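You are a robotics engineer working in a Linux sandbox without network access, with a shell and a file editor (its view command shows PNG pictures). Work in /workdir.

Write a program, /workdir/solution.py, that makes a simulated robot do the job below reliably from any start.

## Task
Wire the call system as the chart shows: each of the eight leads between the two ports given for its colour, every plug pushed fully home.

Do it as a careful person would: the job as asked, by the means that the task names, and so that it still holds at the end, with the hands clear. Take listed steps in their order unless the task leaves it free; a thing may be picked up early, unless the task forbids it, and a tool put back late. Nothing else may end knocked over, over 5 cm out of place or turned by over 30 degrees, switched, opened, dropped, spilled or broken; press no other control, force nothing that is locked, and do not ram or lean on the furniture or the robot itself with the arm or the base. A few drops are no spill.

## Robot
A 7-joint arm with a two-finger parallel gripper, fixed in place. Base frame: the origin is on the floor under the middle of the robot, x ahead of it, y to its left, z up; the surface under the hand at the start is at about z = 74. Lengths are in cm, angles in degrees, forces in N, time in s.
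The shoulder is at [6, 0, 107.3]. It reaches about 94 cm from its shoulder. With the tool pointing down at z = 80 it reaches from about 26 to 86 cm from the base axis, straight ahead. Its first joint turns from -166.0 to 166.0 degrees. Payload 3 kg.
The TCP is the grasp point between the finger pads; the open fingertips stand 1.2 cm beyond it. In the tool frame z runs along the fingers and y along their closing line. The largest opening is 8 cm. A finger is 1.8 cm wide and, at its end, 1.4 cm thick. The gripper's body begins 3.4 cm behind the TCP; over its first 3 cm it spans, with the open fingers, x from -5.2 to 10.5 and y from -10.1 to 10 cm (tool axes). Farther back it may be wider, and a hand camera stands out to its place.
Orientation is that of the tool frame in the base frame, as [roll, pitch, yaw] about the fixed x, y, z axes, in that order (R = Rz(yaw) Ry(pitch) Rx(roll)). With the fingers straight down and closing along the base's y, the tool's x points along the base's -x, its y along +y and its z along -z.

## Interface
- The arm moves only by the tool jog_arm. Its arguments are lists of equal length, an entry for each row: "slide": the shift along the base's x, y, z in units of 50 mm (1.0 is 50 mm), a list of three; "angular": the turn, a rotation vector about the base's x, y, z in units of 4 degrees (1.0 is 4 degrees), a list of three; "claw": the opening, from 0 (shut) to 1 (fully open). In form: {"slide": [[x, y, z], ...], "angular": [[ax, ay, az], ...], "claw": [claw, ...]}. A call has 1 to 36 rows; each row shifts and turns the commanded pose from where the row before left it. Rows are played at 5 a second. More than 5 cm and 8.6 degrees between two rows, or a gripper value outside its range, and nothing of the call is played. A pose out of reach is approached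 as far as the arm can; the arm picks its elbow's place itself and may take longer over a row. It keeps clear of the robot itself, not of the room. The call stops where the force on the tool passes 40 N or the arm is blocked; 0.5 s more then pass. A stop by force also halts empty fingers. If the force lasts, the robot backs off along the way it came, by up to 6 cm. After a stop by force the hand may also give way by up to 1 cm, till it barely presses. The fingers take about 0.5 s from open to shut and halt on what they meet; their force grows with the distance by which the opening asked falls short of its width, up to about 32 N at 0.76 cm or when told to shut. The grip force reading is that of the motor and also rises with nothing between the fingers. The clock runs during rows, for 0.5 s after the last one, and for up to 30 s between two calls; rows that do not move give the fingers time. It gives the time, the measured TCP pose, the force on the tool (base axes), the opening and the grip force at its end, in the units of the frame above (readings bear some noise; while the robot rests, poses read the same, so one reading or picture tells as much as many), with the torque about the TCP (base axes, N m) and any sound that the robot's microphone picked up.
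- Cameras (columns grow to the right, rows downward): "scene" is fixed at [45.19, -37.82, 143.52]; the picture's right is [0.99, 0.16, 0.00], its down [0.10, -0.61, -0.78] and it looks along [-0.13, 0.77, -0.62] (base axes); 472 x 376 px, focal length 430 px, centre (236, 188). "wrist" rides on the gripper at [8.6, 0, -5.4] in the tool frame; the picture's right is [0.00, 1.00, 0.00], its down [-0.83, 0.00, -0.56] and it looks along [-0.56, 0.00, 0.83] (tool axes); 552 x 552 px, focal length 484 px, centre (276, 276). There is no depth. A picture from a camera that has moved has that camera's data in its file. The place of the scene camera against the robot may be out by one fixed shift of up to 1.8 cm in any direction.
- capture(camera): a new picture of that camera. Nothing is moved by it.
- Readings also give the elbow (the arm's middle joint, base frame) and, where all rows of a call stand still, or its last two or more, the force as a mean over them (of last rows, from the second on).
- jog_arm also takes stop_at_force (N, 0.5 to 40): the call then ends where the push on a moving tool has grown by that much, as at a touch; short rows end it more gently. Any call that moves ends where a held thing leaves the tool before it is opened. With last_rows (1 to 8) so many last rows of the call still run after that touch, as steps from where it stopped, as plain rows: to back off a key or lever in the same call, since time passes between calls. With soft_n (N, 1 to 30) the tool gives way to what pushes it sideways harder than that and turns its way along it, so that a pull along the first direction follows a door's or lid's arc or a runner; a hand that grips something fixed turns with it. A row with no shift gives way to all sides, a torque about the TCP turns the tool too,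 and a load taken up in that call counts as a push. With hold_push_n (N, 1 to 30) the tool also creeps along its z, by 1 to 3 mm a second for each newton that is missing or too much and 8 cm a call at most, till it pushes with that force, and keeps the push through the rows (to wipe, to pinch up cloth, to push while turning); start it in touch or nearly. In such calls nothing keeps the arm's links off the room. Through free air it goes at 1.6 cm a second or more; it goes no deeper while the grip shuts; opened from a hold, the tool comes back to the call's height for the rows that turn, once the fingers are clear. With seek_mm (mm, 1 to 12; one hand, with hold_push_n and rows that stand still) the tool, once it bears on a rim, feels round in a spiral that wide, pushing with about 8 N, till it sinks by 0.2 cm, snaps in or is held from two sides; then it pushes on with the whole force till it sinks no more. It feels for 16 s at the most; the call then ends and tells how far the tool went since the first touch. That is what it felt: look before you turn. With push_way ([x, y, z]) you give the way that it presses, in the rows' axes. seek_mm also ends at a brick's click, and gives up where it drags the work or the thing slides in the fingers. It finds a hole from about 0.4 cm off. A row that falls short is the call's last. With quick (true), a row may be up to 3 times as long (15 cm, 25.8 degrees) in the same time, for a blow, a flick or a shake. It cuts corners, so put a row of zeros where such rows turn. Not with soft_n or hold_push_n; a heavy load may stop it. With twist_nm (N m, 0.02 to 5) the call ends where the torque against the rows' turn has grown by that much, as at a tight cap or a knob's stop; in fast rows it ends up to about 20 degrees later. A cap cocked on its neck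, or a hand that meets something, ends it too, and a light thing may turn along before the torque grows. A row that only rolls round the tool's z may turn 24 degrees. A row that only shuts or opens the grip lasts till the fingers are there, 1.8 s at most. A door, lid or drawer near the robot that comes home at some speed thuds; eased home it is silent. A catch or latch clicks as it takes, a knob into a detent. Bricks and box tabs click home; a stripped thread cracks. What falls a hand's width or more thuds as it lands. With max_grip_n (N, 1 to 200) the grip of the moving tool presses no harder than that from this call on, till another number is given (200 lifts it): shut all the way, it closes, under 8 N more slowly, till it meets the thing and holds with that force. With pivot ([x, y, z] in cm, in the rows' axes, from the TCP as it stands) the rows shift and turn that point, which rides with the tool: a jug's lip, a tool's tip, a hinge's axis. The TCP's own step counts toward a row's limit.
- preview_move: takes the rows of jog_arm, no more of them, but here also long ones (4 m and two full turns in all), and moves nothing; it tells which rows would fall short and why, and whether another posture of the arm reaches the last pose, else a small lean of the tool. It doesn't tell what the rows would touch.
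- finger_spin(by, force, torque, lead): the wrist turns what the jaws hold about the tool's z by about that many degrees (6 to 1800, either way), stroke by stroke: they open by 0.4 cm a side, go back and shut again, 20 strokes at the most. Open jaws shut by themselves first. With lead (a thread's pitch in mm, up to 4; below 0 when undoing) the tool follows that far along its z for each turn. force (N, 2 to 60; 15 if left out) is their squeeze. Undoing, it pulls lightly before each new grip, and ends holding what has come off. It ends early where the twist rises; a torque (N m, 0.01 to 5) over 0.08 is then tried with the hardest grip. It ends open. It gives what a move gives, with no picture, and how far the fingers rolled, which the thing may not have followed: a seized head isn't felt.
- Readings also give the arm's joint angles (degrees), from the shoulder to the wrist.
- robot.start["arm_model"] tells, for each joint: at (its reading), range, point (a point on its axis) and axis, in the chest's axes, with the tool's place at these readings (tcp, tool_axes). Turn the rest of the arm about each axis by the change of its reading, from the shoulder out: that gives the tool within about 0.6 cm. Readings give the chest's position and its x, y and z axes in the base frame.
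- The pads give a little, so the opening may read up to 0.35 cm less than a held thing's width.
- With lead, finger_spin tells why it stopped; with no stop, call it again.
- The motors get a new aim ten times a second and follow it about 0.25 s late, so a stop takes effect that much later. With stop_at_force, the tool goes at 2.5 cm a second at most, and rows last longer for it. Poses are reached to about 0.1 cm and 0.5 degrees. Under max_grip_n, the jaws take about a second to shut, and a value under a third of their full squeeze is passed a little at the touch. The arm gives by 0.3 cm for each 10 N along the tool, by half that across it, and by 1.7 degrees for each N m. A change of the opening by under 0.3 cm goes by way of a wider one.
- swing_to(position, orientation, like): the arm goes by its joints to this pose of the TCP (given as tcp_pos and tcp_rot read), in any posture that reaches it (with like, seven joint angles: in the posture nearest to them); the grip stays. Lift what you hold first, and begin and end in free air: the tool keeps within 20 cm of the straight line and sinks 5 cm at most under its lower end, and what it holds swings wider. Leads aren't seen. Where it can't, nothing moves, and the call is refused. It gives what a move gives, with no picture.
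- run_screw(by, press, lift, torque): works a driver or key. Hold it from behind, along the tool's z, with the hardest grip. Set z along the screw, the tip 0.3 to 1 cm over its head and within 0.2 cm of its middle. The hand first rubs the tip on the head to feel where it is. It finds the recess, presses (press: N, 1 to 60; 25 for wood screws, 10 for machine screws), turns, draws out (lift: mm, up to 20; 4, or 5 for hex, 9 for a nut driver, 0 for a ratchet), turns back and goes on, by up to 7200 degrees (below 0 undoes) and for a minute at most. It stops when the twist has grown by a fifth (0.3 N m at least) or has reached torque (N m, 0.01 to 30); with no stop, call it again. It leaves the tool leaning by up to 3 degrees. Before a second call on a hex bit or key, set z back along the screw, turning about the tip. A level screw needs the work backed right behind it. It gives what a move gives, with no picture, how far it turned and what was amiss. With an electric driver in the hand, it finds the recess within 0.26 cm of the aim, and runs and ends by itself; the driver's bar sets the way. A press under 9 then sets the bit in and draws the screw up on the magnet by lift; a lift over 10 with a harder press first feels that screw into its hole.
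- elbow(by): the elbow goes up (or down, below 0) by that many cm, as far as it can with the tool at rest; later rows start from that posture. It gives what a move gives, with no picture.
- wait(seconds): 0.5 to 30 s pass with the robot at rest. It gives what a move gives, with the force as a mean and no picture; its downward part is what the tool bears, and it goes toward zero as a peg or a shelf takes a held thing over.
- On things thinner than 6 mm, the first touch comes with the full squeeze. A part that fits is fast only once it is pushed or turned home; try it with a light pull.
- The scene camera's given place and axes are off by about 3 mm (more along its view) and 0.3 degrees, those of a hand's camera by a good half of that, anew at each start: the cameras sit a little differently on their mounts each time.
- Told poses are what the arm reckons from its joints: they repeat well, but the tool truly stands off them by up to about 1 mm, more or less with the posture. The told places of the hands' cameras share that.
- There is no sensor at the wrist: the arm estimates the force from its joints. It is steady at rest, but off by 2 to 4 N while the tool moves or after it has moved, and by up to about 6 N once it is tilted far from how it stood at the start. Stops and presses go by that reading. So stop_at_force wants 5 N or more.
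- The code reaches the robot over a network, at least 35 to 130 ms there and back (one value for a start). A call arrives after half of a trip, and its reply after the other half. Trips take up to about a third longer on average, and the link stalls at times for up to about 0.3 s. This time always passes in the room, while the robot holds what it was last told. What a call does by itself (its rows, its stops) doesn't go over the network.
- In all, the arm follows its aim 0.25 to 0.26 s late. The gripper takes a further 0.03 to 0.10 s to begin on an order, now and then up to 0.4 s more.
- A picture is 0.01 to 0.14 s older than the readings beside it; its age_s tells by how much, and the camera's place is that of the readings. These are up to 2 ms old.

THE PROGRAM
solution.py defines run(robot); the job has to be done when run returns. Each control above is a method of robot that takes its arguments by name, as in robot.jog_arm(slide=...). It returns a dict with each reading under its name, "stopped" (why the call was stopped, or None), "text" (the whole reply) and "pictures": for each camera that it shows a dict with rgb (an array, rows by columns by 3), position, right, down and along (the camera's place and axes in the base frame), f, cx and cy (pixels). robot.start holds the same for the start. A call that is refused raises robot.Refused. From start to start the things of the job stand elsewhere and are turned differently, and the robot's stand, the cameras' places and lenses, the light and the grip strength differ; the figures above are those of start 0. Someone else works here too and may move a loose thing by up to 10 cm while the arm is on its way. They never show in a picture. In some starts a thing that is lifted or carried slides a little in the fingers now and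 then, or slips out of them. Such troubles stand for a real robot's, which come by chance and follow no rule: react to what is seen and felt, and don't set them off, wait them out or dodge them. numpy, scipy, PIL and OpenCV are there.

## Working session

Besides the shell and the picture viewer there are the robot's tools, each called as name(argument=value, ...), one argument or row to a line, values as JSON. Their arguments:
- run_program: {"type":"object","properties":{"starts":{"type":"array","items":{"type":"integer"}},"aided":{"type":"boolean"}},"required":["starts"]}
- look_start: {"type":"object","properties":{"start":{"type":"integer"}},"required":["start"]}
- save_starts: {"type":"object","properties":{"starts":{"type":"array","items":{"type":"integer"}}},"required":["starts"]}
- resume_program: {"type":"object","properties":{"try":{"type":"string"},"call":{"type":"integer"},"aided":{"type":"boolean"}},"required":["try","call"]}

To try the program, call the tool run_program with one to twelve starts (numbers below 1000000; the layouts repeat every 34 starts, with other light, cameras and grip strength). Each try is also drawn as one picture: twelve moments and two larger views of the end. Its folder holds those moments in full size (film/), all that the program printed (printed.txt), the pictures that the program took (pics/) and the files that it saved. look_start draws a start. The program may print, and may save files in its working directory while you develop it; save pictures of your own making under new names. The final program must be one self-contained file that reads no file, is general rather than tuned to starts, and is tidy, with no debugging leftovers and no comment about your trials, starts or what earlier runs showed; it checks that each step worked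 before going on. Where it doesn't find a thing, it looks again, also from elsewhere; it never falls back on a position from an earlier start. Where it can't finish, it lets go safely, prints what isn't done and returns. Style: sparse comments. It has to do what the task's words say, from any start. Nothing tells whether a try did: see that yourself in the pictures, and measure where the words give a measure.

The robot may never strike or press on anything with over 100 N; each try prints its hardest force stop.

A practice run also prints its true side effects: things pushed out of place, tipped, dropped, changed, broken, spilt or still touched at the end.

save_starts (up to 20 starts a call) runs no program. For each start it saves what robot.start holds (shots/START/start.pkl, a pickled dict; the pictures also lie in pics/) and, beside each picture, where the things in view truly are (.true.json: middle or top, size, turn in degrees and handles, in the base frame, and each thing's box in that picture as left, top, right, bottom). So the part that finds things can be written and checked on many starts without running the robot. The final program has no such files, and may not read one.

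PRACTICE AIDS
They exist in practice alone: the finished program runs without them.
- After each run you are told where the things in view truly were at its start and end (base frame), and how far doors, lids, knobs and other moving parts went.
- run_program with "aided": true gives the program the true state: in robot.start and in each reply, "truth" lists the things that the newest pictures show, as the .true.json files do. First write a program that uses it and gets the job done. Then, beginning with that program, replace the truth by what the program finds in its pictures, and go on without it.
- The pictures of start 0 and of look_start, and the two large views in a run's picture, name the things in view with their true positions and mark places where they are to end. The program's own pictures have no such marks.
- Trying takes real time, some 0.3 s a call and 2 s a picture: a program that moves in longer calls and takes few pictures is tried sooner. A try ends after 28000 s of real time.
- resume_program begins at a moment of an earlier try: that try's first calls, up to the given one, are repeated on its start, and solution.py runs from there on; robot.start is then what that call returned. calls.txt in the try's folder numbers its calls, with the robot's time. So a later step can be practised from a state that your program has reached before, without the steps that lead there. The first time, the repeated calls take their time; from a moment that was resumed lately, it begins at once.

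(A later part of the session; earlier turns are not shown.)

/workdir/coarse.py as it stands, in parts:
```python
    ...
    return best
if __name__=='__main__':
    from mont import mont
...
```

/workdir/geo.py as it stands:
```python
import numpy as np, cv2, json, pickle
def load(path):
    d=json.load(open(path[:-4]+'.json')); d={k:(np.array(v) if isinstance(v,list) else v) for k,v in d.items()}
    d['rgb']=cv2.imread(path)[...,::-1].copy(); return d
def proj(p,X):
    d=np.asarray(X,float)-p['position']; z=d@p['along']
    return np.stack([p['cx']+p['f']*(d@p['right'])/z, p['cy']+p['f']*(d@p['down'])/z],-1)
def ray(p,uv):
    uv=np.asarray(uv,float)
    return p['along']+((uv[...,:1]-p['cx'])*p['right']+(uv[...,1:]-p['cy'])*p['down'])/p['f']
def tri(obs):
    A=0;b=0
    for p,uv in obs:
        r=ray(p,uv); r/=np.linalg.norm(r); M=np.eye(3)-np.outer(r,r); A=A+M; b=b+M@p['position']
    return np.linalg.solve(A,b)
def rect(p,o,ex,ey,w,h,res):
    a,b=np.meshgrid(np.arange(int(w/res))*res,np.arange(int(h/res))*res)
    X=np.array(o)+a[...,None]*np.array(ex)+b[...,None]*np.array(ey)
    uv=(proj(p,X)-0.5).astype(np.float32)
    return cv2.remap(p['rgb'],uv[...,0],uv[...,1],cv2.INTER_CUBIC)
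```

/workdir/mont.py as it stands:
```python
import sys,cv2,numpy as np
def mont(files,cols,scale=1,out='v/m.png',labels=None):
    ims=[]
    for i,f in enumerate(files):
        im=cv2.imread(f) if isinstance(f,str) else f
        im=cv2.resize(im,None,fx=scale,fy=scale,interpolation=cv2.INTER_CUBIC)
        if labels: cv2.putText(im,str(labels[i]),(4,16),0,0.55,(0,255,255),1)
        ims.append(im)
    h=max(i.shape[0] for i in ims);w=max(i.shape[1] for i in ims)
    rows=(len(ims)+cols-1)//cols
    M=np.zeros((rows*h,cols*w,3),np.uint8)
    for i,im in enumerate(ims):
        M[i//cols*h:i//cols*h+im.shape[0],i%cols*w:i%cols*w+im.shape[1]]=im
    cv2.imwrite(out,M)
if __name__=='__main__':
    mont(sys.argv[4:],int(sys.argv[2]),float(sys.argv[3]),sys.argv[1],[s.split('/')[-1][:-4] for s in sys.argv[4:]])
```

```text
truly, at the end (base frame, cm): white lead middle [-1.9, 61.1, 74.3]; white plug middle [6.7, 69.4, 74.6], turned -56.0 degrees; white plug middle [9.1, 65.7, 74.6], turned -56.0 degrees; pink lead middle [4.4, 43.5, 74.3]; pink plug middle [10.7, 54.0, 74.6], turned -42.0 degrees; pink plug middle [14.0, 51.0, 74.6], turned -41.0 degrees; purple lead middle [14.3, 53.0, 74.3]; purple plug middle [19.3, 63.9, 74.6], turned -35.0 degrees; purple plug middle [22.9, 61.3, 74.6], turned -35.0 degrees; green lead middle [24.1, 42.9, 74.3]; green plug middle [31.2, 52.9, 74.6], turned -46.0 degrees; green plug middle [34.3, 49.7, 74.6], turned -46.0 degrees; red lead middle [31.3, 27.0, 74.3]; red plug middle [32.7, 38.9, 74.6], turned -18.0 degrees; red plug middle [36.9, 37.6, 74.6], turned -18.0 degrees; blue lead middle [40.6, 20.3, 74.3]
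gripper_force: 0.0
   truth []
want [48.64 28.64 89.  ] -> time: 19.1 | tcp_pos: [48.62, 28.67, 89.01] | tcp_rot: [180.0, 0.0, -135.1] | contact_force: [0.8, 0.0, -0.9] | finger_gap: 7.99 | gripper_force: 0.1
   truth []
want [33.58 43.7  89.  ] -> time: 21.7 | tcp_pos: [33.62, 43.67, 89.05] | tcp_rot: [180.0, -0.1, -135.1] | contact_force: [1.3, 0.5, 0.2] | finger_gap: 7.99 | gripper_force: 0.0
   truth []
want [18.58 58.69 89.  ] -> time: 24.3 | tcp_pos: [18.63, 58.58, 88.98] | tcp_rot: [180.0, -0.1, -135.1] | contact_force: [0.7, 1.0, 0.9] | finger_gap: 7.99 | gripper_force: 0.1
   truth []
want [ 7.77 69.51 89.  ] -> time: 26.5 | tcp_pos: [7.85, 69.42, 88.99] | tcp_rot: [180.0, 0.0, -135.1] | contact_force: [0.5, -0.5, 0.7] | finger_gap: 7.99 | gripper_force: 0.1
   truth []
want [41.   37.69 87.  ] -> time: 30.7 | tcp_pos: [41.1, 37.56, 87.11] | tcp_rot: [179.8, 0.0, -105.2] | contact_force: [0.9, 0.0, 0.7] | finger_gap: 7.99 | gripper_force: 0.0
   truth []
want [29.69 49.   87.  ] -> time: 33.5 | tcp_pos: [29.83, 48.89, 87.08] | tcp_rot: [179.9, 0.1, -165.1] | contact_force: [2.0, 0.0, 1.0] | finger_gap: 7.99 | gripper_force: 0.1
   truth []
want [35.7  45.82 83.5 ] -> time: 35.5 | tcp_pos: [35.88, 45.74, 83.61] | tcp_rot: [179.9, -0.2, -135.1] | contact_force: [1.1, 0.3, 0.6] | finger_gap: 7.99 | gripper_force: 0.1
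   truth []
want [30.04 40.16 84.  ] -> time: 37.3 | tcp_pos: [30.15, 40.04, 84.1] | tcp_rot: [-180.0, 20.1, -135.1] | contact_force: [1.2, -0.8, -0.5] | finger_gap: 7.99 | gripper_force: 0.0
   truth []
want [25.44 33.44 83.  ] -> time: 39.1 | tcp_pos: [25.49, 33.32, 83.12] | tcp_rot: [-180.0, -0.1, -135.3] | contact_force: [0.3, -0.2, 0.1] | finger_gap: 4.79 | gripper_force: 0.0
   truth []
want [29.69 29.2  83.  ] -> time: 40.5 | tcp_pos: [29.79, 29.09, 83.06] | tcp_rot: [-180.0, 0.0, -135.3] | contact_force: [0.6, 1.1, 0.7] | finger_gap: 4.79 | gripper_force: 0.1
   truth []
want [ 9.18 63.85 84.  ] -> time: 44.3 | tcp_pos: [9.29, 63.66, 84.11] | tcp_rot: [-179.9, -0.1, -135.3] | contact_force: [0.0, 0.1, 0.2] | finger_gap: 7.99 | gripper_force: 0.1
   truth []
want [14.13 58.9  84.  ] -> time: 45.9 | tcp_pos: [14.3, 58.69, 84.11] | tcp_rot: [-180.0, 0.0, -135.3] | contact_force: [0.1, 0.1, 0.1] | finger_gap: 7.99 | gripper_force: 0.1
   truth []
want [14.84 65.26 86.  ] -> time: 47.5 | tcp_pos: [14.98, 65.08, 86.1] | tcp_rot: [-180.0, -0.1, -135.3] | contact_force: [1.1, 0.1, 0.2] | finger_gap: 7.99 | gripper_force: 0.0
   truth []

start 29: the program ran to its end; ended at 44 s after 36 calls; force stops 0; side effects: none; picture: runs/011_start29/film.png
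truly, at the start (base frame, cm): white lead middle [36.0, 40.6, 74.3]; white plug middle [47.9, 41.5, 74.6], turned -96.0 degrees; white plug middle [47.5, 37.1, 74.6], turned -96.0 degrees; pink lead middle [46.7, 42.4, 74.4]; pink plug middle [59.0, 43.6, 74.6], turned -97.0 degrees; pink plug middle [58.5, 39.2, 74.6], turned -97.0 degrees; purple lead middle [47.4, 25.6, 74.4]; purple plug middle [59.3, 26.2, 74.6], turned -102.0 degrees; purple plug middle [58.4, 21.9, 74.6], turned -102.0 degrees; green lead middle [39.5, 25.8, 74.3]; green plug middle [51.5, 23.2, 74.6], turned -113.0 degrees; green plug middle [49.8, 19.1, 74.6], turned -113.0 degrees; red lead middle [47.3, 11.6, 74.3]; red plug middle [58.3, 16.6, 74.6], turned -76.0 degrees; red plug middle [59.3, 12.3, 74.6], turned -76.0 degrees; blue lead middle [43.8, 4.6, 74.3]
truly, at the end (base frame, cm): white lead middle [36.0, 40.6, 74.3]; white plug middle [47.9, 41.5, 74.6], turned -96.0 degrees; white plug middle [47.5, 37.1, 74.6], turned -96.0 degrees; pink lead middle [46.7, 42.4, 74.4]; pink plug middle [59.0, 43.6, 74.6], turned -97.0 degrees; pink plug middle [58.5, 39.2, 74.6], turned -97.0 degrees; purple lead middle [47.4, 25.6, 74.4]; purple plug middle [59.3, 26.2, 74.6], turned -102.0 degrees; purple plug middle [58.4, 21.9, 74.6], turned -102.0 degrees; green lead middle [39.5, 25.8, 74.3]; green plug middle [51.5, 23.2, 74.6], turned -113.0 degrees; green plug middle [49.8, 19.1, 74.6], turned -113.0 degrees; red lead middle [47.3, 11.6, 74.3]; red plug middle [58.3, 16.6, 74.6], turned -76.0 degrees; red plug middle [59.3, 12.3, 74.6], turned -76.0 degrees; blue lead middle [43.8, 4.6, 74.3]
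0.1, 179.8] | contact_force: [-0.2, 0.1, -0.5] | finger_gap: 8.0 | gripper_force: 0.0
   truth []
want [55.  -4.8 89. ] -> time: 18.3 | tcp_pos: [54.99, -4.83, 88.97] | tcp_rot: [179.9, 0.2, 179.8] | contact_force: [-0.8, -1.5, -1.5] | finger_gap: 8.0 | gripper_force: 0.1
   truth []
want [55.  16.5 89. ] -> time: 20.7 | tcp_pos: [54.96, 16.45, 88.95] | tcp_rot: [179.9, 0.2, 179.8] | contact_force: [-1.0, -1.2, -0.2] | finger_gap: 8.0 | gripper_force: 0.0
   truth []
want [55.  37.7 89. ] -> time: 23.1 | tcp_pos: [54.99, 37.73, 88.99] | tcp_rot: [179.9, 0.2, 179.8] | contact_force: [-0.7, -1.6, 1.0] | finger_gap: 8.0 | gripper_force: 0.0
   truth []
want [55. 53. 89.] -> time: 25.1 | tcp_pos: [55.0, 52.95, 88.99] | tcp_rot: [180.0, 0.2, 179.8] | contact_force: [-0.3, -1.3, 0.8] | finger_gap: 8.0 | gripper_force: 0.1
   truth []
want [56.  7. 87.] -> time: 29.1 | tcp_pos: [55.95, 7.04, 87.03] | tcp_rot: [179.7, 0.0, -150.4] | contact_force: [-1.0, -1.0, -0.1] | finger_gap: 8.0 | gripper_force: 0.0
   truth []
want [56. 23. 87.] -> time: 31.8 | tcp_pos: [55.95, 23.09, 87.06] | tcp_rot: [-179.7, 0.1, 149.7] | contact_force: [-0.3, -2.0, 1.8] | finger_gap: 8.0 | gripper_force: 0.0
   truth []
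want [58.  16.5 83.5] -> time: 33.6 | tcp_pos: [57.96, 16.56, 83.58] | tcp_rot: [179.9, 0.0, 179.9] | contact_force: [-1.5, 0.3, -0.1] | finger_gap: 8.0 | gripper_force: 0.0
   truth []
want [50.  16.5 84. ] -> time: 35.0 | tcp_pos: [49.91, 16.55, 84.09] | tcp_rot: [179.8, 20.1, 179.6] | contact_force: [-0.6, -1.2, -0.3] | finger_gap: 8.0 | gripper_force: 0.1
   truth []
want [42. 15. 83.] -> time: 36.4 | tcp_pos: [41.86, 15.11, 83.14] | tcp_rot: [-180.0, 0.1, 179.8] | contact_force: [-0.6, -0.1, -1.4] | finger_gap: 4.81 | gripper_force: 0.1
   truth []
want [42.  9. 83.] -> time: 37.6 | tcp_pos: [41.92, 9.09, 83.12] | tcp_rot: [-180.0, 0.1, 179.8] | contact_force: [0.2, 1.4, -0.3] | finger_gap: 4.81 | gripper_force: 0.0
   truth []
want [52. 48. 84.] -> time: 41.2 | tcp_pos: [51.86, 48.12, 84.06] | tcp_rot: [-179.9, 0.0, 179.8] | contact_force: [0.7, -1.8, 0.0] | finger_gap: 8.0 | gripper_force: 0.1
   truth []
want [52. 41. 84.] -> time: 42.6 | tcp_pos: [51.87, 41.17, 84.05] | tcp_rot: [-180.0, 0.1, 179.7] | contact_force: [-1.0, 0.6, 1.6] | finger_gap: 8.0 | gripper_force: 0.2
   truth []
want [57. 45. 86.] -> time: 44.0 | tcp_pos: [56.84, 45.08, 86.12] | tcp_rot: [-179.9, 0.0, 179.8] | contact_force: [0.2, -1.4, 0.6] | finger_gap: 8.0 | gripper_force: 0.1
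   truth []
```

```bash
cd /workdir; ls runs; for d in runs/*; do [ -f $d/rack.pkl ] && (echo $d; grep -v -E "^want|truth" $d/printed.txt; grep -E "stopped|short" $d/printed.txt | cut -c1-100); done
```

```text
002_start1
004_start1
005_start1
006_start1
007_start3
008_start1
011_start1
011_start10
011_start11
011_start13
011_start15
011_start21
011_start22
011_start25
011_start29
011_start8
runs/011_start1
3.4106696 59.0 10.0 1.5000000000000002
3.2197325 59.0 11.0 0.0
runs/011_start10
2.8030806 44.0 49.0 45.0
3.3957815 41.0 49.0 45.0
runs/011_start11
3.3823366 53.0 -38.0 -45.0
3.2451155 53.0 -37.0 -45.0
runs/011_start13
2.9700954 43.0 49.0 45.0
3.397525 41.0 49.0 45.0
runs/011_start15
3.7467728 53.0 55.0 45.0
3.4944997 52.0 52.0 45.0
runs/011_start21
2.487598 69.0 20.0 0.0
3.1519847 69.0 15.0 0.0
runs/011_start22
2.927984 59.0 -2.0 0.0
3.0202272 59.0 0.0 0.0
runs/011_start25
2.5820487 70.0 15.0 0.0
3.2803998 69.0 16.0 0.0
runs/011_start29
2.5304105 65.0 11.0 0.0
3.1236486 64.0 15.0 0.0
runs/011_start8
2.965998 46.0 52.0 45.0
3.3385396 45.0 53.0 45.0
```

```bash
cd /workdir; cat > ports.py <<'E'
from geo import *
import glob
from scipy.optimize import least_squares
from scipy.spatial.transform import Rotation as Rot
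TABLE=74.0
PORT_U=np.array([40.25,35.95,27.15,22.85,18.55,9.8,5.55,1.25,-3.03,-7.3,-15.5,-19.75,-24.05,-31.5,-35.75,-40.05])
KIND='jack hdmi jack jack usb hdmi usb jack net dc net net dc dc dc net'.split()
OUT={'jack':(0.58,0),'dc':(0.76,0),'usb':(1.42,0.68),'hdmi':(1.62,0.66),'net':(1.4,1.0)}
def frame(r):
    x,y,yaw=r; n=np.array([np.cos(np.radians(yaw)),np.sin(np.radians(yaw)),0]); l=np.array([-n[1],n[0],0])
    return np.array([x,y,TABLE]),n,l
def outline(kind,du,dz,size=None):
    w,h=size or OUT[kind]
    if not h: return np.hypot(du,dz)-w/2
    return np.maximum(abs(du)-w/2,abs(dz)-h/2)
def ridge(pic):
    g=np.log(pic['rgb'].astype(np.float32).mean(2)+8)
    return np.clip(cv2.GaussianBlur(g,(0,0),0.7)-cv2.GaussianBlur(g,(0,0),2.2),-0.15,0.15)
def samp(pic,img,X):
    uv=(proj(pic,X)-0.5).astype(np.float32)
    return cv2.remap(img,uv[...,0],uv[...,1],cv2.INTER_CUBIC)
def visible(pic,X,m=14):
    uv=proj(pic,X); return (uv.min(-1)>m)&(uv.max(-1)<552-m)&~((uv[...,1]>400-m)&(abs(uv[...,0]-276)>170-m))
def find_ports(pic,rack,reach=1.8):
    o,n,l=frame(rack); img=ridge(pic); res=0.025
    k=np.arange(-44,45)*res; ku,kz=np.meshgrid(k,k)
    g=np.arange(-44-int(reach/res),45+int(reach/res))*res; gu,gz=np.meshgrid(g,g)
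    maps={}
    for i,kind in enumerate(KIND):
        c=o+l*PORT_U[i]+[0,0,3.5]
        if not visible(pic,c,25): continue
        d=outline(kind,ku,kz); t=(np.exp(-d**2/(2*.045**2))-0.45*np.exp(-d**2/(2*.1**2))).astype(np.float32)
        patch=samp(pic,img,c+gu[...,None]*l+gz[...,None]*[0,0,1])
        maps[i]=cv2.matchTemplate(patch,t,cv2.TM_CCOEFF_NORMED)
    if len(maps)<2: return {}
    ker=cv2.getStructuringElement(cv2.MORPH_ELLIPSE,(11,11))
    tot=sum(cv2.dilate(m,ker) for m in maps.values())
    r,c=np.unravel_index(cv2.GaussianBlur(tot,(0,0),2).argmax(),tot.shape)
    out={}
    for i,m in maps.items():
        w=np.zeros_like(m); w[max(r-12,1):min(r+13,len(m)-1),max(c-12,1):min(c+13,len(m)-1)]=1
        a,b=np.unravel_index((m*w).argmax(),m.shape)
        sub=lambda p,q,s: 0.5*(p-s)/min(p-2*q+s,-1e-6)
        dz=(a+sub(*m[a-1:a+2,b])-len(m)//2)*res; du=(b+sub(*m[a,b-1:b+2])-len(m)//2)*res
        X=o+l*(PORT_U[i]+du)+[0,0,3.5+dz]
        if visible(pic,X,25): out[i]=(proj(pic,X),float(m[a,b]),du,dz)
    return out
if __name__=='__main__':
    D={}
    for d in sorted(glob.glob('runs/011_*')):
        rack=pickle.load(open(d+'/rack.pkl','rb')); fs=sorted(glob.glob(d+'/pics/*wrist.png'))[1:]
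        obs=[]
        for j,f in enumerate(fs):
            if j<4 or j in (13,14): continue
            p=load(f); r=find_ports(p,rack)
            obs+=[(j,p,i,v[0],v[1]) for i,v in r.items()]
            if d[-2:] in('10','22'): print(d,j,' '.join('%d:%.2f(%.2f,%.2f)'%(i,*v[1:]) for i,v in r.items()))
        D[d]=(rack,obs)
    pickle.dump(D,open('obs.pkl','wb'))
E
python3 ports.py
```

```text
runs/011_start10 4 13:0.62(-0.26,0.28) 14:0.63(-0.10,0.31) 15:0.61(0.12,0.32)
runs/011_start10 5 10:0.62(-0.37,0.31) 11:0.60(-0.21,0.32) 12:0.60(0.01,0.34)
runs/011_start10 6 6:0.54(-0.02,0.26) 7:0.60(0.08,0.26) 8:0.60(0.18,0.28)
runs/011_start10 7 2:0.62(-0.43,0.31) 3:0.63(-0.21,0.32) 4:0.58(0.01,0.32)
runs/011_start10 8 0:0.62(-0.47,0.32) 1:0.58(-0.54,0.33)
runs/011_start10 9 7:0.59(-0.29,0.25) 8:0.62(-0.21,0.26) 9:0.61(-0.12,0.27)
runs/011_start10 10 5:0.62(0.20,0.31) 6:0.58(0.29,0.33) 7:0.58(0.44,0.35) 8:0.56(0.58,0.35)
runs/011_start10 11 6:0.63(-0.05,0.18) 7:0.59(0.08,0.18) 8:0.65(0.20,0.19)
runs/011_start10 12 6:0.62(0.03,0.03) 7:0.67(0.12,0.04) 8:0.69(0.19,0.05)
runs/011_start10 15 1:0.44(-0.33,0.10) 2:0.64(-0.20,0.12)
runs/011_start10 16 2:0.67(-0.33,0.12) 3:0.66(-0.13,0.13)
runs/011_start10 17 
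runs/011_start22 4 13:0.63(0.51,0.19) 14:0.62(0.59,0.18) 15:0.69(0.72,0.16)
runs/011_start22 5 10:0.68(0.44,0.19) 11:0.68(0.53,0.16) 12:0.68(0.67,0.15)
runs/011_start22 6 6:0.64(0.82,0.20) 7:0.61(0.86,0.18) 8:0.68(0.89,0.14)
runs/011_start22 7 2:0.55(0.42,0.22) 3:0.57(0.57,0.19) 4:0.63(0.71,0.17)
runs/011_start22 8 0:0.58(0.35,0.24) 1:0.66(0.20,0.22)
runs/011_start22 9 7:0.56(0.75,0.12) 8:0.68(0.76,0.09) 9:0.67(0.75,0.06)
runs/011_start22 10 5:0.68(0.90,0.33) 6:0.65(0.93,0.31) 7:0.57(1.01,0.28) 8:0.64(1.07,0.28)
runs/011_start22 11 6:0.69(0.77,0.12) 7:0.53(0.81,0.09) 8:0.72(0.83,0.06)
runs/011_start22 12 6:0.71(0.73,0.12) 7:0.63(0.76,0.09) 8:0.75(0.77,0.08)
runs/011_start22 15 2:0.55(0.47,0.11)
runs/011_start22 16 2:0.51(0.43,0.15) 3:0.54(0.57,0.12)
runs/011_start22 17 2:0.55(0.48,0.18)
```

```bash
cd /workdir; sed -i 's/~((uv\[...,1\]>400-m)&(abs(uv\[...,0\]-276)>170-m))/~((uv[...,1]>412-m)\&(abs(uv[...,0]-276)>175-m))/' ports.py; python3 ports.py >/dev/null; cat > ba.py <<'E'
from ports import *
D=pickle.load(open('obs.pkl','rb'))
def fix(p,c):
    A=np.array([p['right'],p['down'],p['along']]).T
    q=dict(p); q['position']=p['position']+A@c[:3]
    B=A@Rot.from_rotvec(np.radians(c[3:6])).as_matrix()
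    q['right'],q['down'],q['along']=B.T; return q
keys=list(D)
def res(x):
    U=x[:16]; out=[[(U.mean()-PORT_U.mean())*100]]
    for k,d in enumerate(keys):
        y=x[18+k*10:28+k*10]; rack,obs=D[d]
        o,n,l=frame(np.array(rack)+y[:3]); cache={}
        for j,p,i,uv,s in obs:
            if s<0.5: continue
            if j not in cache: cache[j]=fix(p,y[4:]); cache[j]['f']=p['f']*(1+x[17])
            out.append((proj(cache[j],o+l*U[i]+[0,0,x[16]+y[3]])-uv)/0.4)
        out.append(y[3:]/[0.05,.15,.15,.2,.15,.15,.15])
    return np.concatenate(out)
x0=np.r_[PORT_U,3.5,0,np.zeros(10*len(keys))]
r=least_squares(res,x0,loss='soft_l1',max_nfev=12)
np.set_printoptions(precision=3,suppress=True,linewidth=200)
print(r.x[:18],np.diff(r.x[:16]),np.std(r.fun)*0.4)
for k,d in enumerate(keys): print(d,np.array(D[d][0])+r.x[18+k*10:21+k*10],r.x[21+k*10:28+k*10],len(D[d][1]))
E
time python3 ba.py
python3 - <<'E'
import glob
from mont import mont
import cv2
fs=[sorted(glob.glob(d+'/pics/*wrist.png'))[14] for d in sorted(glob.glob('runs/011_*'))]
mont([cv2.imread(f)[380:] for f in fs],3,1.15,'v/a.png')
E
```

```text
[ 40.05   35.564  26.985  22.785  18.573  10.098   5.801   1.492  -2.816  -7.152 -15.594 -19.816 -24.024 -31.519 -35.717 -39.95    3.533  -0.002] [-4.486 -8.579 -4.201 -4.212 -8.475 -4.297 -4.309 -4.308 -4.336 -8.442 -4.222 -4.207 -7.495 -4.198 -4.233] 1.1558255153358972
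runs/011_start1 [58.965 10.851 -0.003] [ 0.016  0.053  0.065  0.068 -0.018  0.016  0.015] 38
runs/011_start10 [41.248 49.117 45.008] [-0.064  0.051 -0.073 -0.097  0.02   0.017  0.01 ] 38
runs/011_start11 [ 52.905 -37.396 -44.988] [-0.068  0.265 -0.052 -0.047 -0.001  0.102 -0.036] 38
runs/011_start13 [41.227 49.168 44.996] [-0.02   0.019 -0.14  -0.104  0.044  0.014 -0.001] 37
runs/011_start15 [51.976 52.356 45.009] [-0.043 -0.192 -0.048 -0.035  0.003 -0.083  0.012] 37
runs/011_start21 [69.035 15.331 -0.009] [ 0.075 -0.238 -0.071  0.065  0.031 -0.088  0.025] 37
runs/011_start22 [59.073  0.301 -0.013] [-0.012 -0.259 -0.016 -0.011  0.008 -0.113  0.014] 36
runs/011_start25 [68.949 15.888  0.04 ] [ 0.074  0.042  0.029  0.134 -0.01   0.011 -0.053] 39
runs/011_start29 [64.078 15.257 -0.025] [-0.013 -0.214 -0.043 -0.028  0.016 -0.09   0.02 ] 37
runs/011_start8 [44.859 52.907 45.022] [ 0.068 -0.012  0.045  0.101 -0.007 -0.002 -0.013] 38
real	0m5.364s
user	0m6.317s
sys	0m0.088s
```

View /workdir/v/a.png

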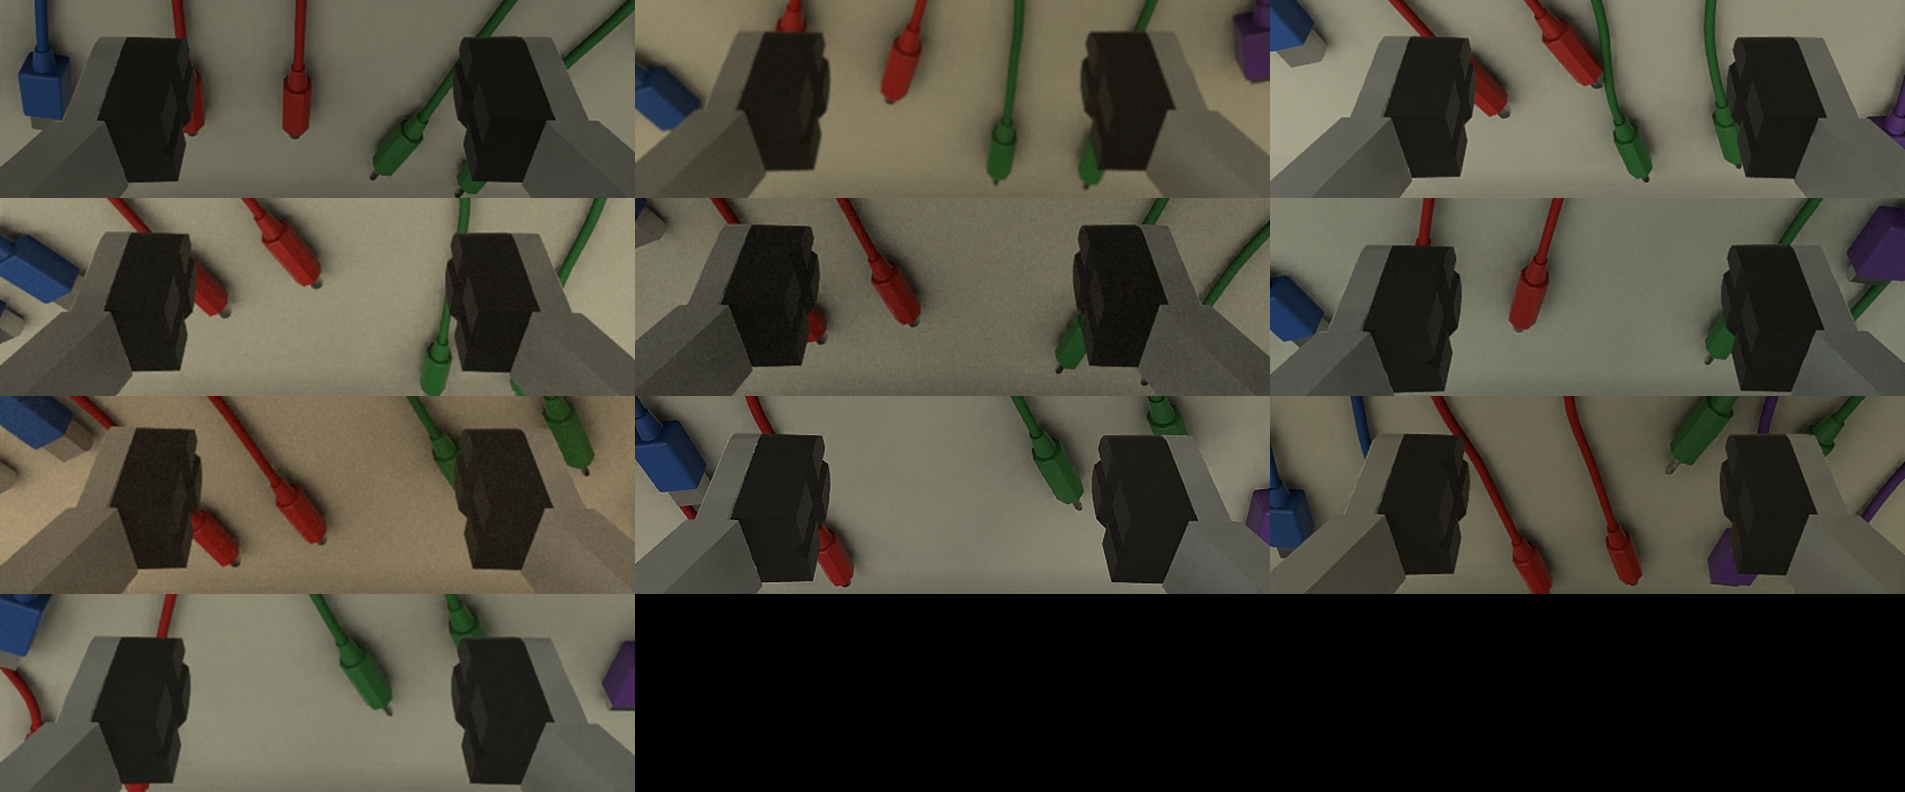

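```bash
cd /workdir; cat > ba2.py <<'E'
from ports import *
D=pickle.load(open('obs.pkl','rb'))
def fix(p,c):
    A=np.array([p['right'],p['down'],p['along']]).T
    q=dict(p); q['position']=p['position']+A@c[:3]
    B=A@Rot.from_rotvec(np.radians(c[3:6])).as_matrix()
    q['right'],q['down'],q['along']=B.T; return q
np.set_printoptions(precision=3,suppress=True,linewidth=200)
U0=np.array([40.05,35.55,27.0,22.8,18.6,10.1,5.8,1.5,-2.8,-7.1,-15.6,-19.8,-24.0,-31.5,-35.7,-39.9])
for d in D:
    rack,obs=D[d]; obs=[o for o in obs if o[4]>0.5]
    def res(y):
        o,n,l=frame(np.array(rack)+y[:3]); cache={}; out=[]
        for j,p,i,uv,s in obs:
            if j not in cache: cache[j]=fix(p,y[4:]); cache[j]['f']=p['f']*(1+y[10])
            q=proj(cache[j],o+l*(U0[i]+y[12+i])+[0,0,3.5+y[3]])-276
            q=q*(1+y[11]*(q@q)/484**2)+276
            out.append((q-uv)/0.3)
        out.append(y[3:]/np.r_[0.1,.15,.15,.2,.2,.2,.2,0.01,0.1,[0.05]*16])
        return np.concatenate(out)
    r=least_squares(res,np.zeros(28),x_scale='jac')
    print(d,np.std(r.fun[:2*len(obs)])*0.3,r.x[3:12]);print('    ',r.x[12:])
    if d[-2:] in ('22',):
        for o,e in zip(obs,r.fun.reshape(-1)[:2*len(obs)].reshape(-1,2)): print(o[0],o[2],o[3].round(),(e*0.3).round(2),o[1]['age_s'])
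E
python3 ba2.py
```

```text
runs/011_start1 0.17748206997141325 [-0.092 -0.039  0.02   0.197 -0.079 -0.243  0.125  0.002  0.004]
     [-0.039 -0.034  0.015  0.012  0.01   0.01   0.012  0.01   0.008  0.009  0.    -0.003 -0.005 -0.005  0.001 -0.003]
runs/011_start10 0.22719902851929 [-0.075 -0.014  0.15  -0.117  0.216 -0.137  0.149  0.003 -0.005]
     [-0.043 -0.037 -0.013  0.007  0.016 -0.011  0.004  0.01   0.015  0.013 -0.     0.006  0.006  0.013  0.014  0.   ]
runs/011_start11 0.5192915305499374 [-0.137 -0.326 -0.013  0.167 -0.095  0.096 -0.08   0.002 -0.027]
     [-0.081  0.105 -0.02  -0.011  0.02  -0.056 -0.053 -0.023 -0.003  0.022 -0.019  0.008  0.025  0.01   0.024  0.052]
runs/011_start13 0.15809264406471724 [-0.046 -0.169  0.06  -0.077  0.184  0.043 -0.06  -0.001 -0.008]
     [-0.039 -0.041  0.013 -0.    -0.    -0.015  0.001  0.003  0.008  0.023  0.    -0.008  0.028  0.016  0.011  0.   ]
runs/011_start15 0.20915597837968156 [-0.075  0.194  0.083  0.035 -0.106 -0.132 -0.06  -0.001  0.01 ]
     [-0.022 -0.028  0.005  0.017  0.008  0.031  0.024  0.012  0.004 -0.021  0.015 -0.005 -0.007 -0.006 -0.007 -0.02 ]
runs/011_start21 0.20090594582077412 [-0.029 -0.118 -0.116  0.242 -0.044  0.187 -0.007  0.002 -0.004]
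     [-0.037 -0.036  0.005 -0.002  0.001  0.006 -0.004  0.003  0.004  0.001  0.01   0.01   0.013  0.009  0.006  0.011]
runs/011_start22 0.3856206908784828 [ 0.035 -0.18   0.203 -0.013  0.443 -0.167 -0.212 -0.001 -0.002]
     [-0.006 -0.01   0.03   0.036  0.03   0.018 -0.007  0.001  0.003  0.034 -0.005 -0.005 -0.007 -0.022 -0.042 -0.047]
4 12 [525. 380.] [ 0.09 -0.  ] 0.105
4 13 [373. 380.] [ 0.29 -0.08] 0.105
4 14 [287. 380.] [ 0.07 -0.35] 0.105
4 15 [202. 380.] [ 0.08 -0.47] 0.105
5 10 [374. 380.] [0.01 0.23] 0.092
5 11 [289. 379.] [0.01 0.16] 0.092
5 12 [204. 379.] [-0.08  0.03] 0.092
5 13 [ 52. 379.] [-0.25  0.04] 0.092
6 5 [462. 379.] [-0.34  0.25] 0.112
6 6 [375. 379.] [-0.68  0.32] 0.112
6 7 [288. 379.] [-0.5   0.25] 0.112
6 8 [201. 379.] [-0.74  0.38] 0.112
6 9 [114. 379.] [-0.12  0.26] 0.112
7 2 [376. 381.] [-0.09  0.25] 0.108
7 3 [291. 381.] [-0.02  0.25] 0.108
7 4 [206. 381.] [-0.05  0.23] 0.108
8 0 [330. 381.] [ 0.01 -0.13] 0.108
8 1 [238. 381.] [ 0.02 -0.19] 0.108
8 2 [ 66. 380.] [-0.36 -0.07] 0.108
9 7 [369. 450.] [-0.43 -0.23] 0.091
9 8 [295. 421.] [-0.41 -0.34] 0.091
9 9 [212. 388.] [ 0.2  -0.37] 0.091
10 5 [428. 357.] [ 0.1  -0.45] 0.087
10 6 [336. 392.] [-0.36 -0.05] 0.087
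10 7 [255. 423.] [-0.36  0.2 ] 0.087
10 8 [181. 452.] [-0.37  0.17] 0.087
11 6 [409. 429.] [-0.11  0.26] 0.107
11 7 [291. 429.] [0.04 0.48] 0.107
11 8 [174. 429.] [0.11 0.36] 0.107
12 6 [372. 412.] [ 1.22 -0.09] 0.105
12 7 [287. 412.] [1.3  0.03] 0.105
12 8 [203. 413.] [ 1.46 -0.1 ] 0.105
15 2 [153. 510.] [ 0.27 -0.11] 0.091
16 2 [311. 510.] [-0.12 -0.32] 0.113
16 3 [216. 510.] [-0.04 -0.2 ] 0.113
17 2 [218. 399.] [ 0.21 -0.65] 0.11
runs/011_start25 0.25914633604264276 [-0.028 -0.109 -0.036  0.313 -0.227 -0.077 -0.271  0.005  0.003]
     [-0.02  -0.018  0.023  0.026  0.018  0.015  0.024  0.018  0.013 -0.007 -0.005 -0.007 -0.014 -0.015 -0.022 -0.028]
runs/011_start29 0.5309917869201833 [-0.061 -0.093  0.022  0.13   0.27  -0.107 -0.01  -0.005 -0.012]
     [-0.045  0.099  0.011  0.004  0.002 -0.012 -0.003  0.012  0.027  0.023 -0.029 -0.014 -0.026 -0.025 -0.021 -0.003]
runs/011_start8 0.27239557399968917 [-0.183 -0.016 -0.104  0.28  -0.051 -0.186 -0.021  0.01  -0.006]
     [-0.059 -0.043 -0.008 -0.012 -0.019  0.021  0.019  0.022  0.02   0.019 -0.004  0.006  0.004  0.002  0.013  0.021]
```

```bash
cd /workdir; ls; cat lib0.py; cat coarse.py
```

```text
ba.py
ba2.py
coarse.py
geo.py
lib0.py
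mont.py
obs.pkl
pics
ports.py
rough.pkl
runs
shots
solution.py
start0
v
import numpy as np, pickle, time
from scipy.spatial.transform import Rotation as Rot
def rpy(r): return Rot.from_euler('xyz', r, degrees=True).as_matrix()
def toolR(yaw, tilt=0):
    return Rot.from_euler('z', yaw, degrees=True).as_matrix() @ Rot.from_euler('y', -tilt, degrees=True).as_matrix() @ np.diag([-1., 1, -1])
class Arm:
    def __init__(s, robot):
        s.r = robot; s.last = robot.start; s.claw = min(1,s.last['finger_gap']/8); s.log=[]
        s.sync()
    def sync(s): s.p = np.array(s.last['tcp_pos']); s.R = rpy(s.last['tcp_rot'])
    def show(s,p=None):
        print('want', None if p is None else np.round(p,2), '->', ' | '.join(l for l in s.last['text'].split('\n') if not l.startswith(('joint','elbow','chest','stops so','ft_t'))))
    def go(s, p=None, R=None, claw=None, step=3.0, rest=0, **kw):
        p0 = s.p; R0 = s.R
        p = p0 if p is None else np.array(p, float); R = R0 if R is None else R
        if claw is not None: s.claw = claw
        w = Rot.from_matrix(R @ R0.T).as_rotvec(degrees=True)
        n = int(max(1, np.ceil(np.linalg.norm(p-p0)/step-1e-6), np.ceil(np.linalg.norm(w)/7)))
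        s.last = s.r.jog_arm(slide=[list((p-p0)/n/5)]*n+[[0,0,0]]*rest, angular=[list(w/n/4)]*n+[[0,0,0]]*rest, claw=[s.claw]*(n+rest), **kw)
        s.p=p; s.R=R
        if s.last['stopped'] or 'hold_push_n' in kw: s.sync()
        s.show(p)
        return s.last
    def cap(s, cam='wrist'):
        r = s.r.capture(camera=cam); s.log.append(r); 
        print('   truth',[(t['name'],t['centre'],t['yaw'],t['tilt']) for t in r.get('truth',[]) if 'plug' in t['name'] and t['centre'][2]>75])
        return r
    def save(s): pickle.dump(s.log, open('log.pkl','wb'))
from geo import *
TABLE=74.0
UNITS=[(33.3,42.7,8,6.2),(15.9,29.6,10,7.0),(-9.8,12.7,11,7.4),(-26.6,-13.0,9,6.0),(-42.5,-28.9,10,7.0)]
def sample(pic,img,X):
    d=X-pic['position']; z=d@pic['along']
    uv=(proj(pic,X)-0.5).astype(np.float32); uv[z<1]=-9
    return cv2.remap(img,uv[...,0],uv[...,1],cv2.INTER_LINEAR,borderValue=(np.nan,)*4)
def rough(pics):
    g=np.arange(-110,111,1.0); gx,gy=np.meshgrid(g,g,indexing='ij')
    near=(np.hypot(gx,gy)>30)&(np.hypot(gx,gy)<75)
    layers=[]
    for pic in pics:
        L=np.log(cv2.GaussianBlur(pic['rgb'].astype(np.float32),(0,0),1.0)+4)
        low,top=(sample(pic,L,np.stack([gx,gy,np.full_like(gx,TABLE+h)],-1)) for h in (0,6.5))
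        t=low[near&np.isfinite(low[...,0])]; lum=t.mean(1); ref=np.median(t[lum>np.percentile(lum,70)],0)
        low,top=low-ref,top-ref
        dark=lambda m: np.clip((-m.mean(-1)-0.35)/0.4,0,1)*2-1
        blue=np.clip((top[...,2]-top[...,0]-0.2)/0.3,0,1)
        vivid=np.clip((np.ptp(low,axis=-1)-0.25)/0.25,0,1)*(low.max(-1)>-0.9)
        layers.append(np.stack([dark(top),blue,dark(low),vivid]))
    layers=np.array(layers); maps=(np.nansum(layers,0)/np.maximum(np.isfinite(layers).sum(0),1)).astype(np.float32)
    k=np.arange(-52,53,1.0); kx,ky=np.meshgrid(k,k,indexing='ij')
    best=(-9,)
    for yaw in np.radians(np.arange(-180,180,1.5)):
        a=kx*np.cos(yaw)+ky*np.sin(yaw); u=-kx*np.sin(yaw)+ky*np.cos(yaw)
        box=lambda a0,a1,u0,u1: np.clip(np.minimum(a-a0,a1-a)+0.5,0,1)*np.clip(np.minimum(u-u0,u1-u)+0.5,0,1)
        unit=lambda m: m/m.sum()
        tops=[box(0,d,u0,u1) for u0,u1,d,h in UNITS]
        K=[unit(sum(tops)),unit(tops[3])-unit(box(0,10,-45,45)-tops[3]),unit(sum(box(0,3,u0,u1) for u0,u1,d,h in UNITS))-unit(box(-3,0,-43,43))-0.5*unit(box(-22,-3,-43,43)),3*unit(box(-20,-5,-42,32))]
        s=sum(cv2.filter2D(m,-1,kk.astype(np.float32),borderType=cv2.BORDER_CONSTANT) for m,kk in zip(maps,K))
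        away=gx*np.cos(yaw)+gy*np.sin(yaw)
        s[(away<30)|(np.hypot(gx,gy)>85)]=-9
        i=np.unravel_index(s.argmax(),s.shape)
        if s[i]>best[0]: best=(s[i],gx[i],gy[i],np.degrees(yaw))
    return best
if __name__=='__main__':
    from mont import mont
    import time
    ims=[];out={}
    for i in range(68):
        s=pickle.load(open(f'shots/{i}/start.pkl','rb')); p=s['pictures']['scene']
        t=time.time(); sc,x,y,yaw=rough([p]); out[i]=(x,y,yaw)
        n=np.array([np.cos(np.radians(yaw)),np.sin(np.radians(yaw)),0]); l=np.array([-n[1],n[0],0]); o=np.array([x,y,74.])
        ends=[o+l*40.3,o-l*40.3]
        print(i,round(float(sc),2),x,y,yaw,'dist %.0f lat %.0f'%(o@n,o@l),'reach',[round(float(np.hypot(e[0]-6,e[1]))) for e in ends],round(time.time()-t,1))
        im=p['rgb'][...,::-1].copy()
        for u0,u1,d,h in UNITS:
            q=proj(p,[o+l*u0,o+l*u1,o+l*u1+[0,0,h],o+l*u0+[0,0,h]]); cv2.polylines(im,[q.astype(np.int32)],True,(0,255,0))
        ims.append(im)
    pickle.dump(out,open('rough.pkl','wb'))
    mont(ims[:34],7,0.58,'v/a.png',list(range(34)))
```

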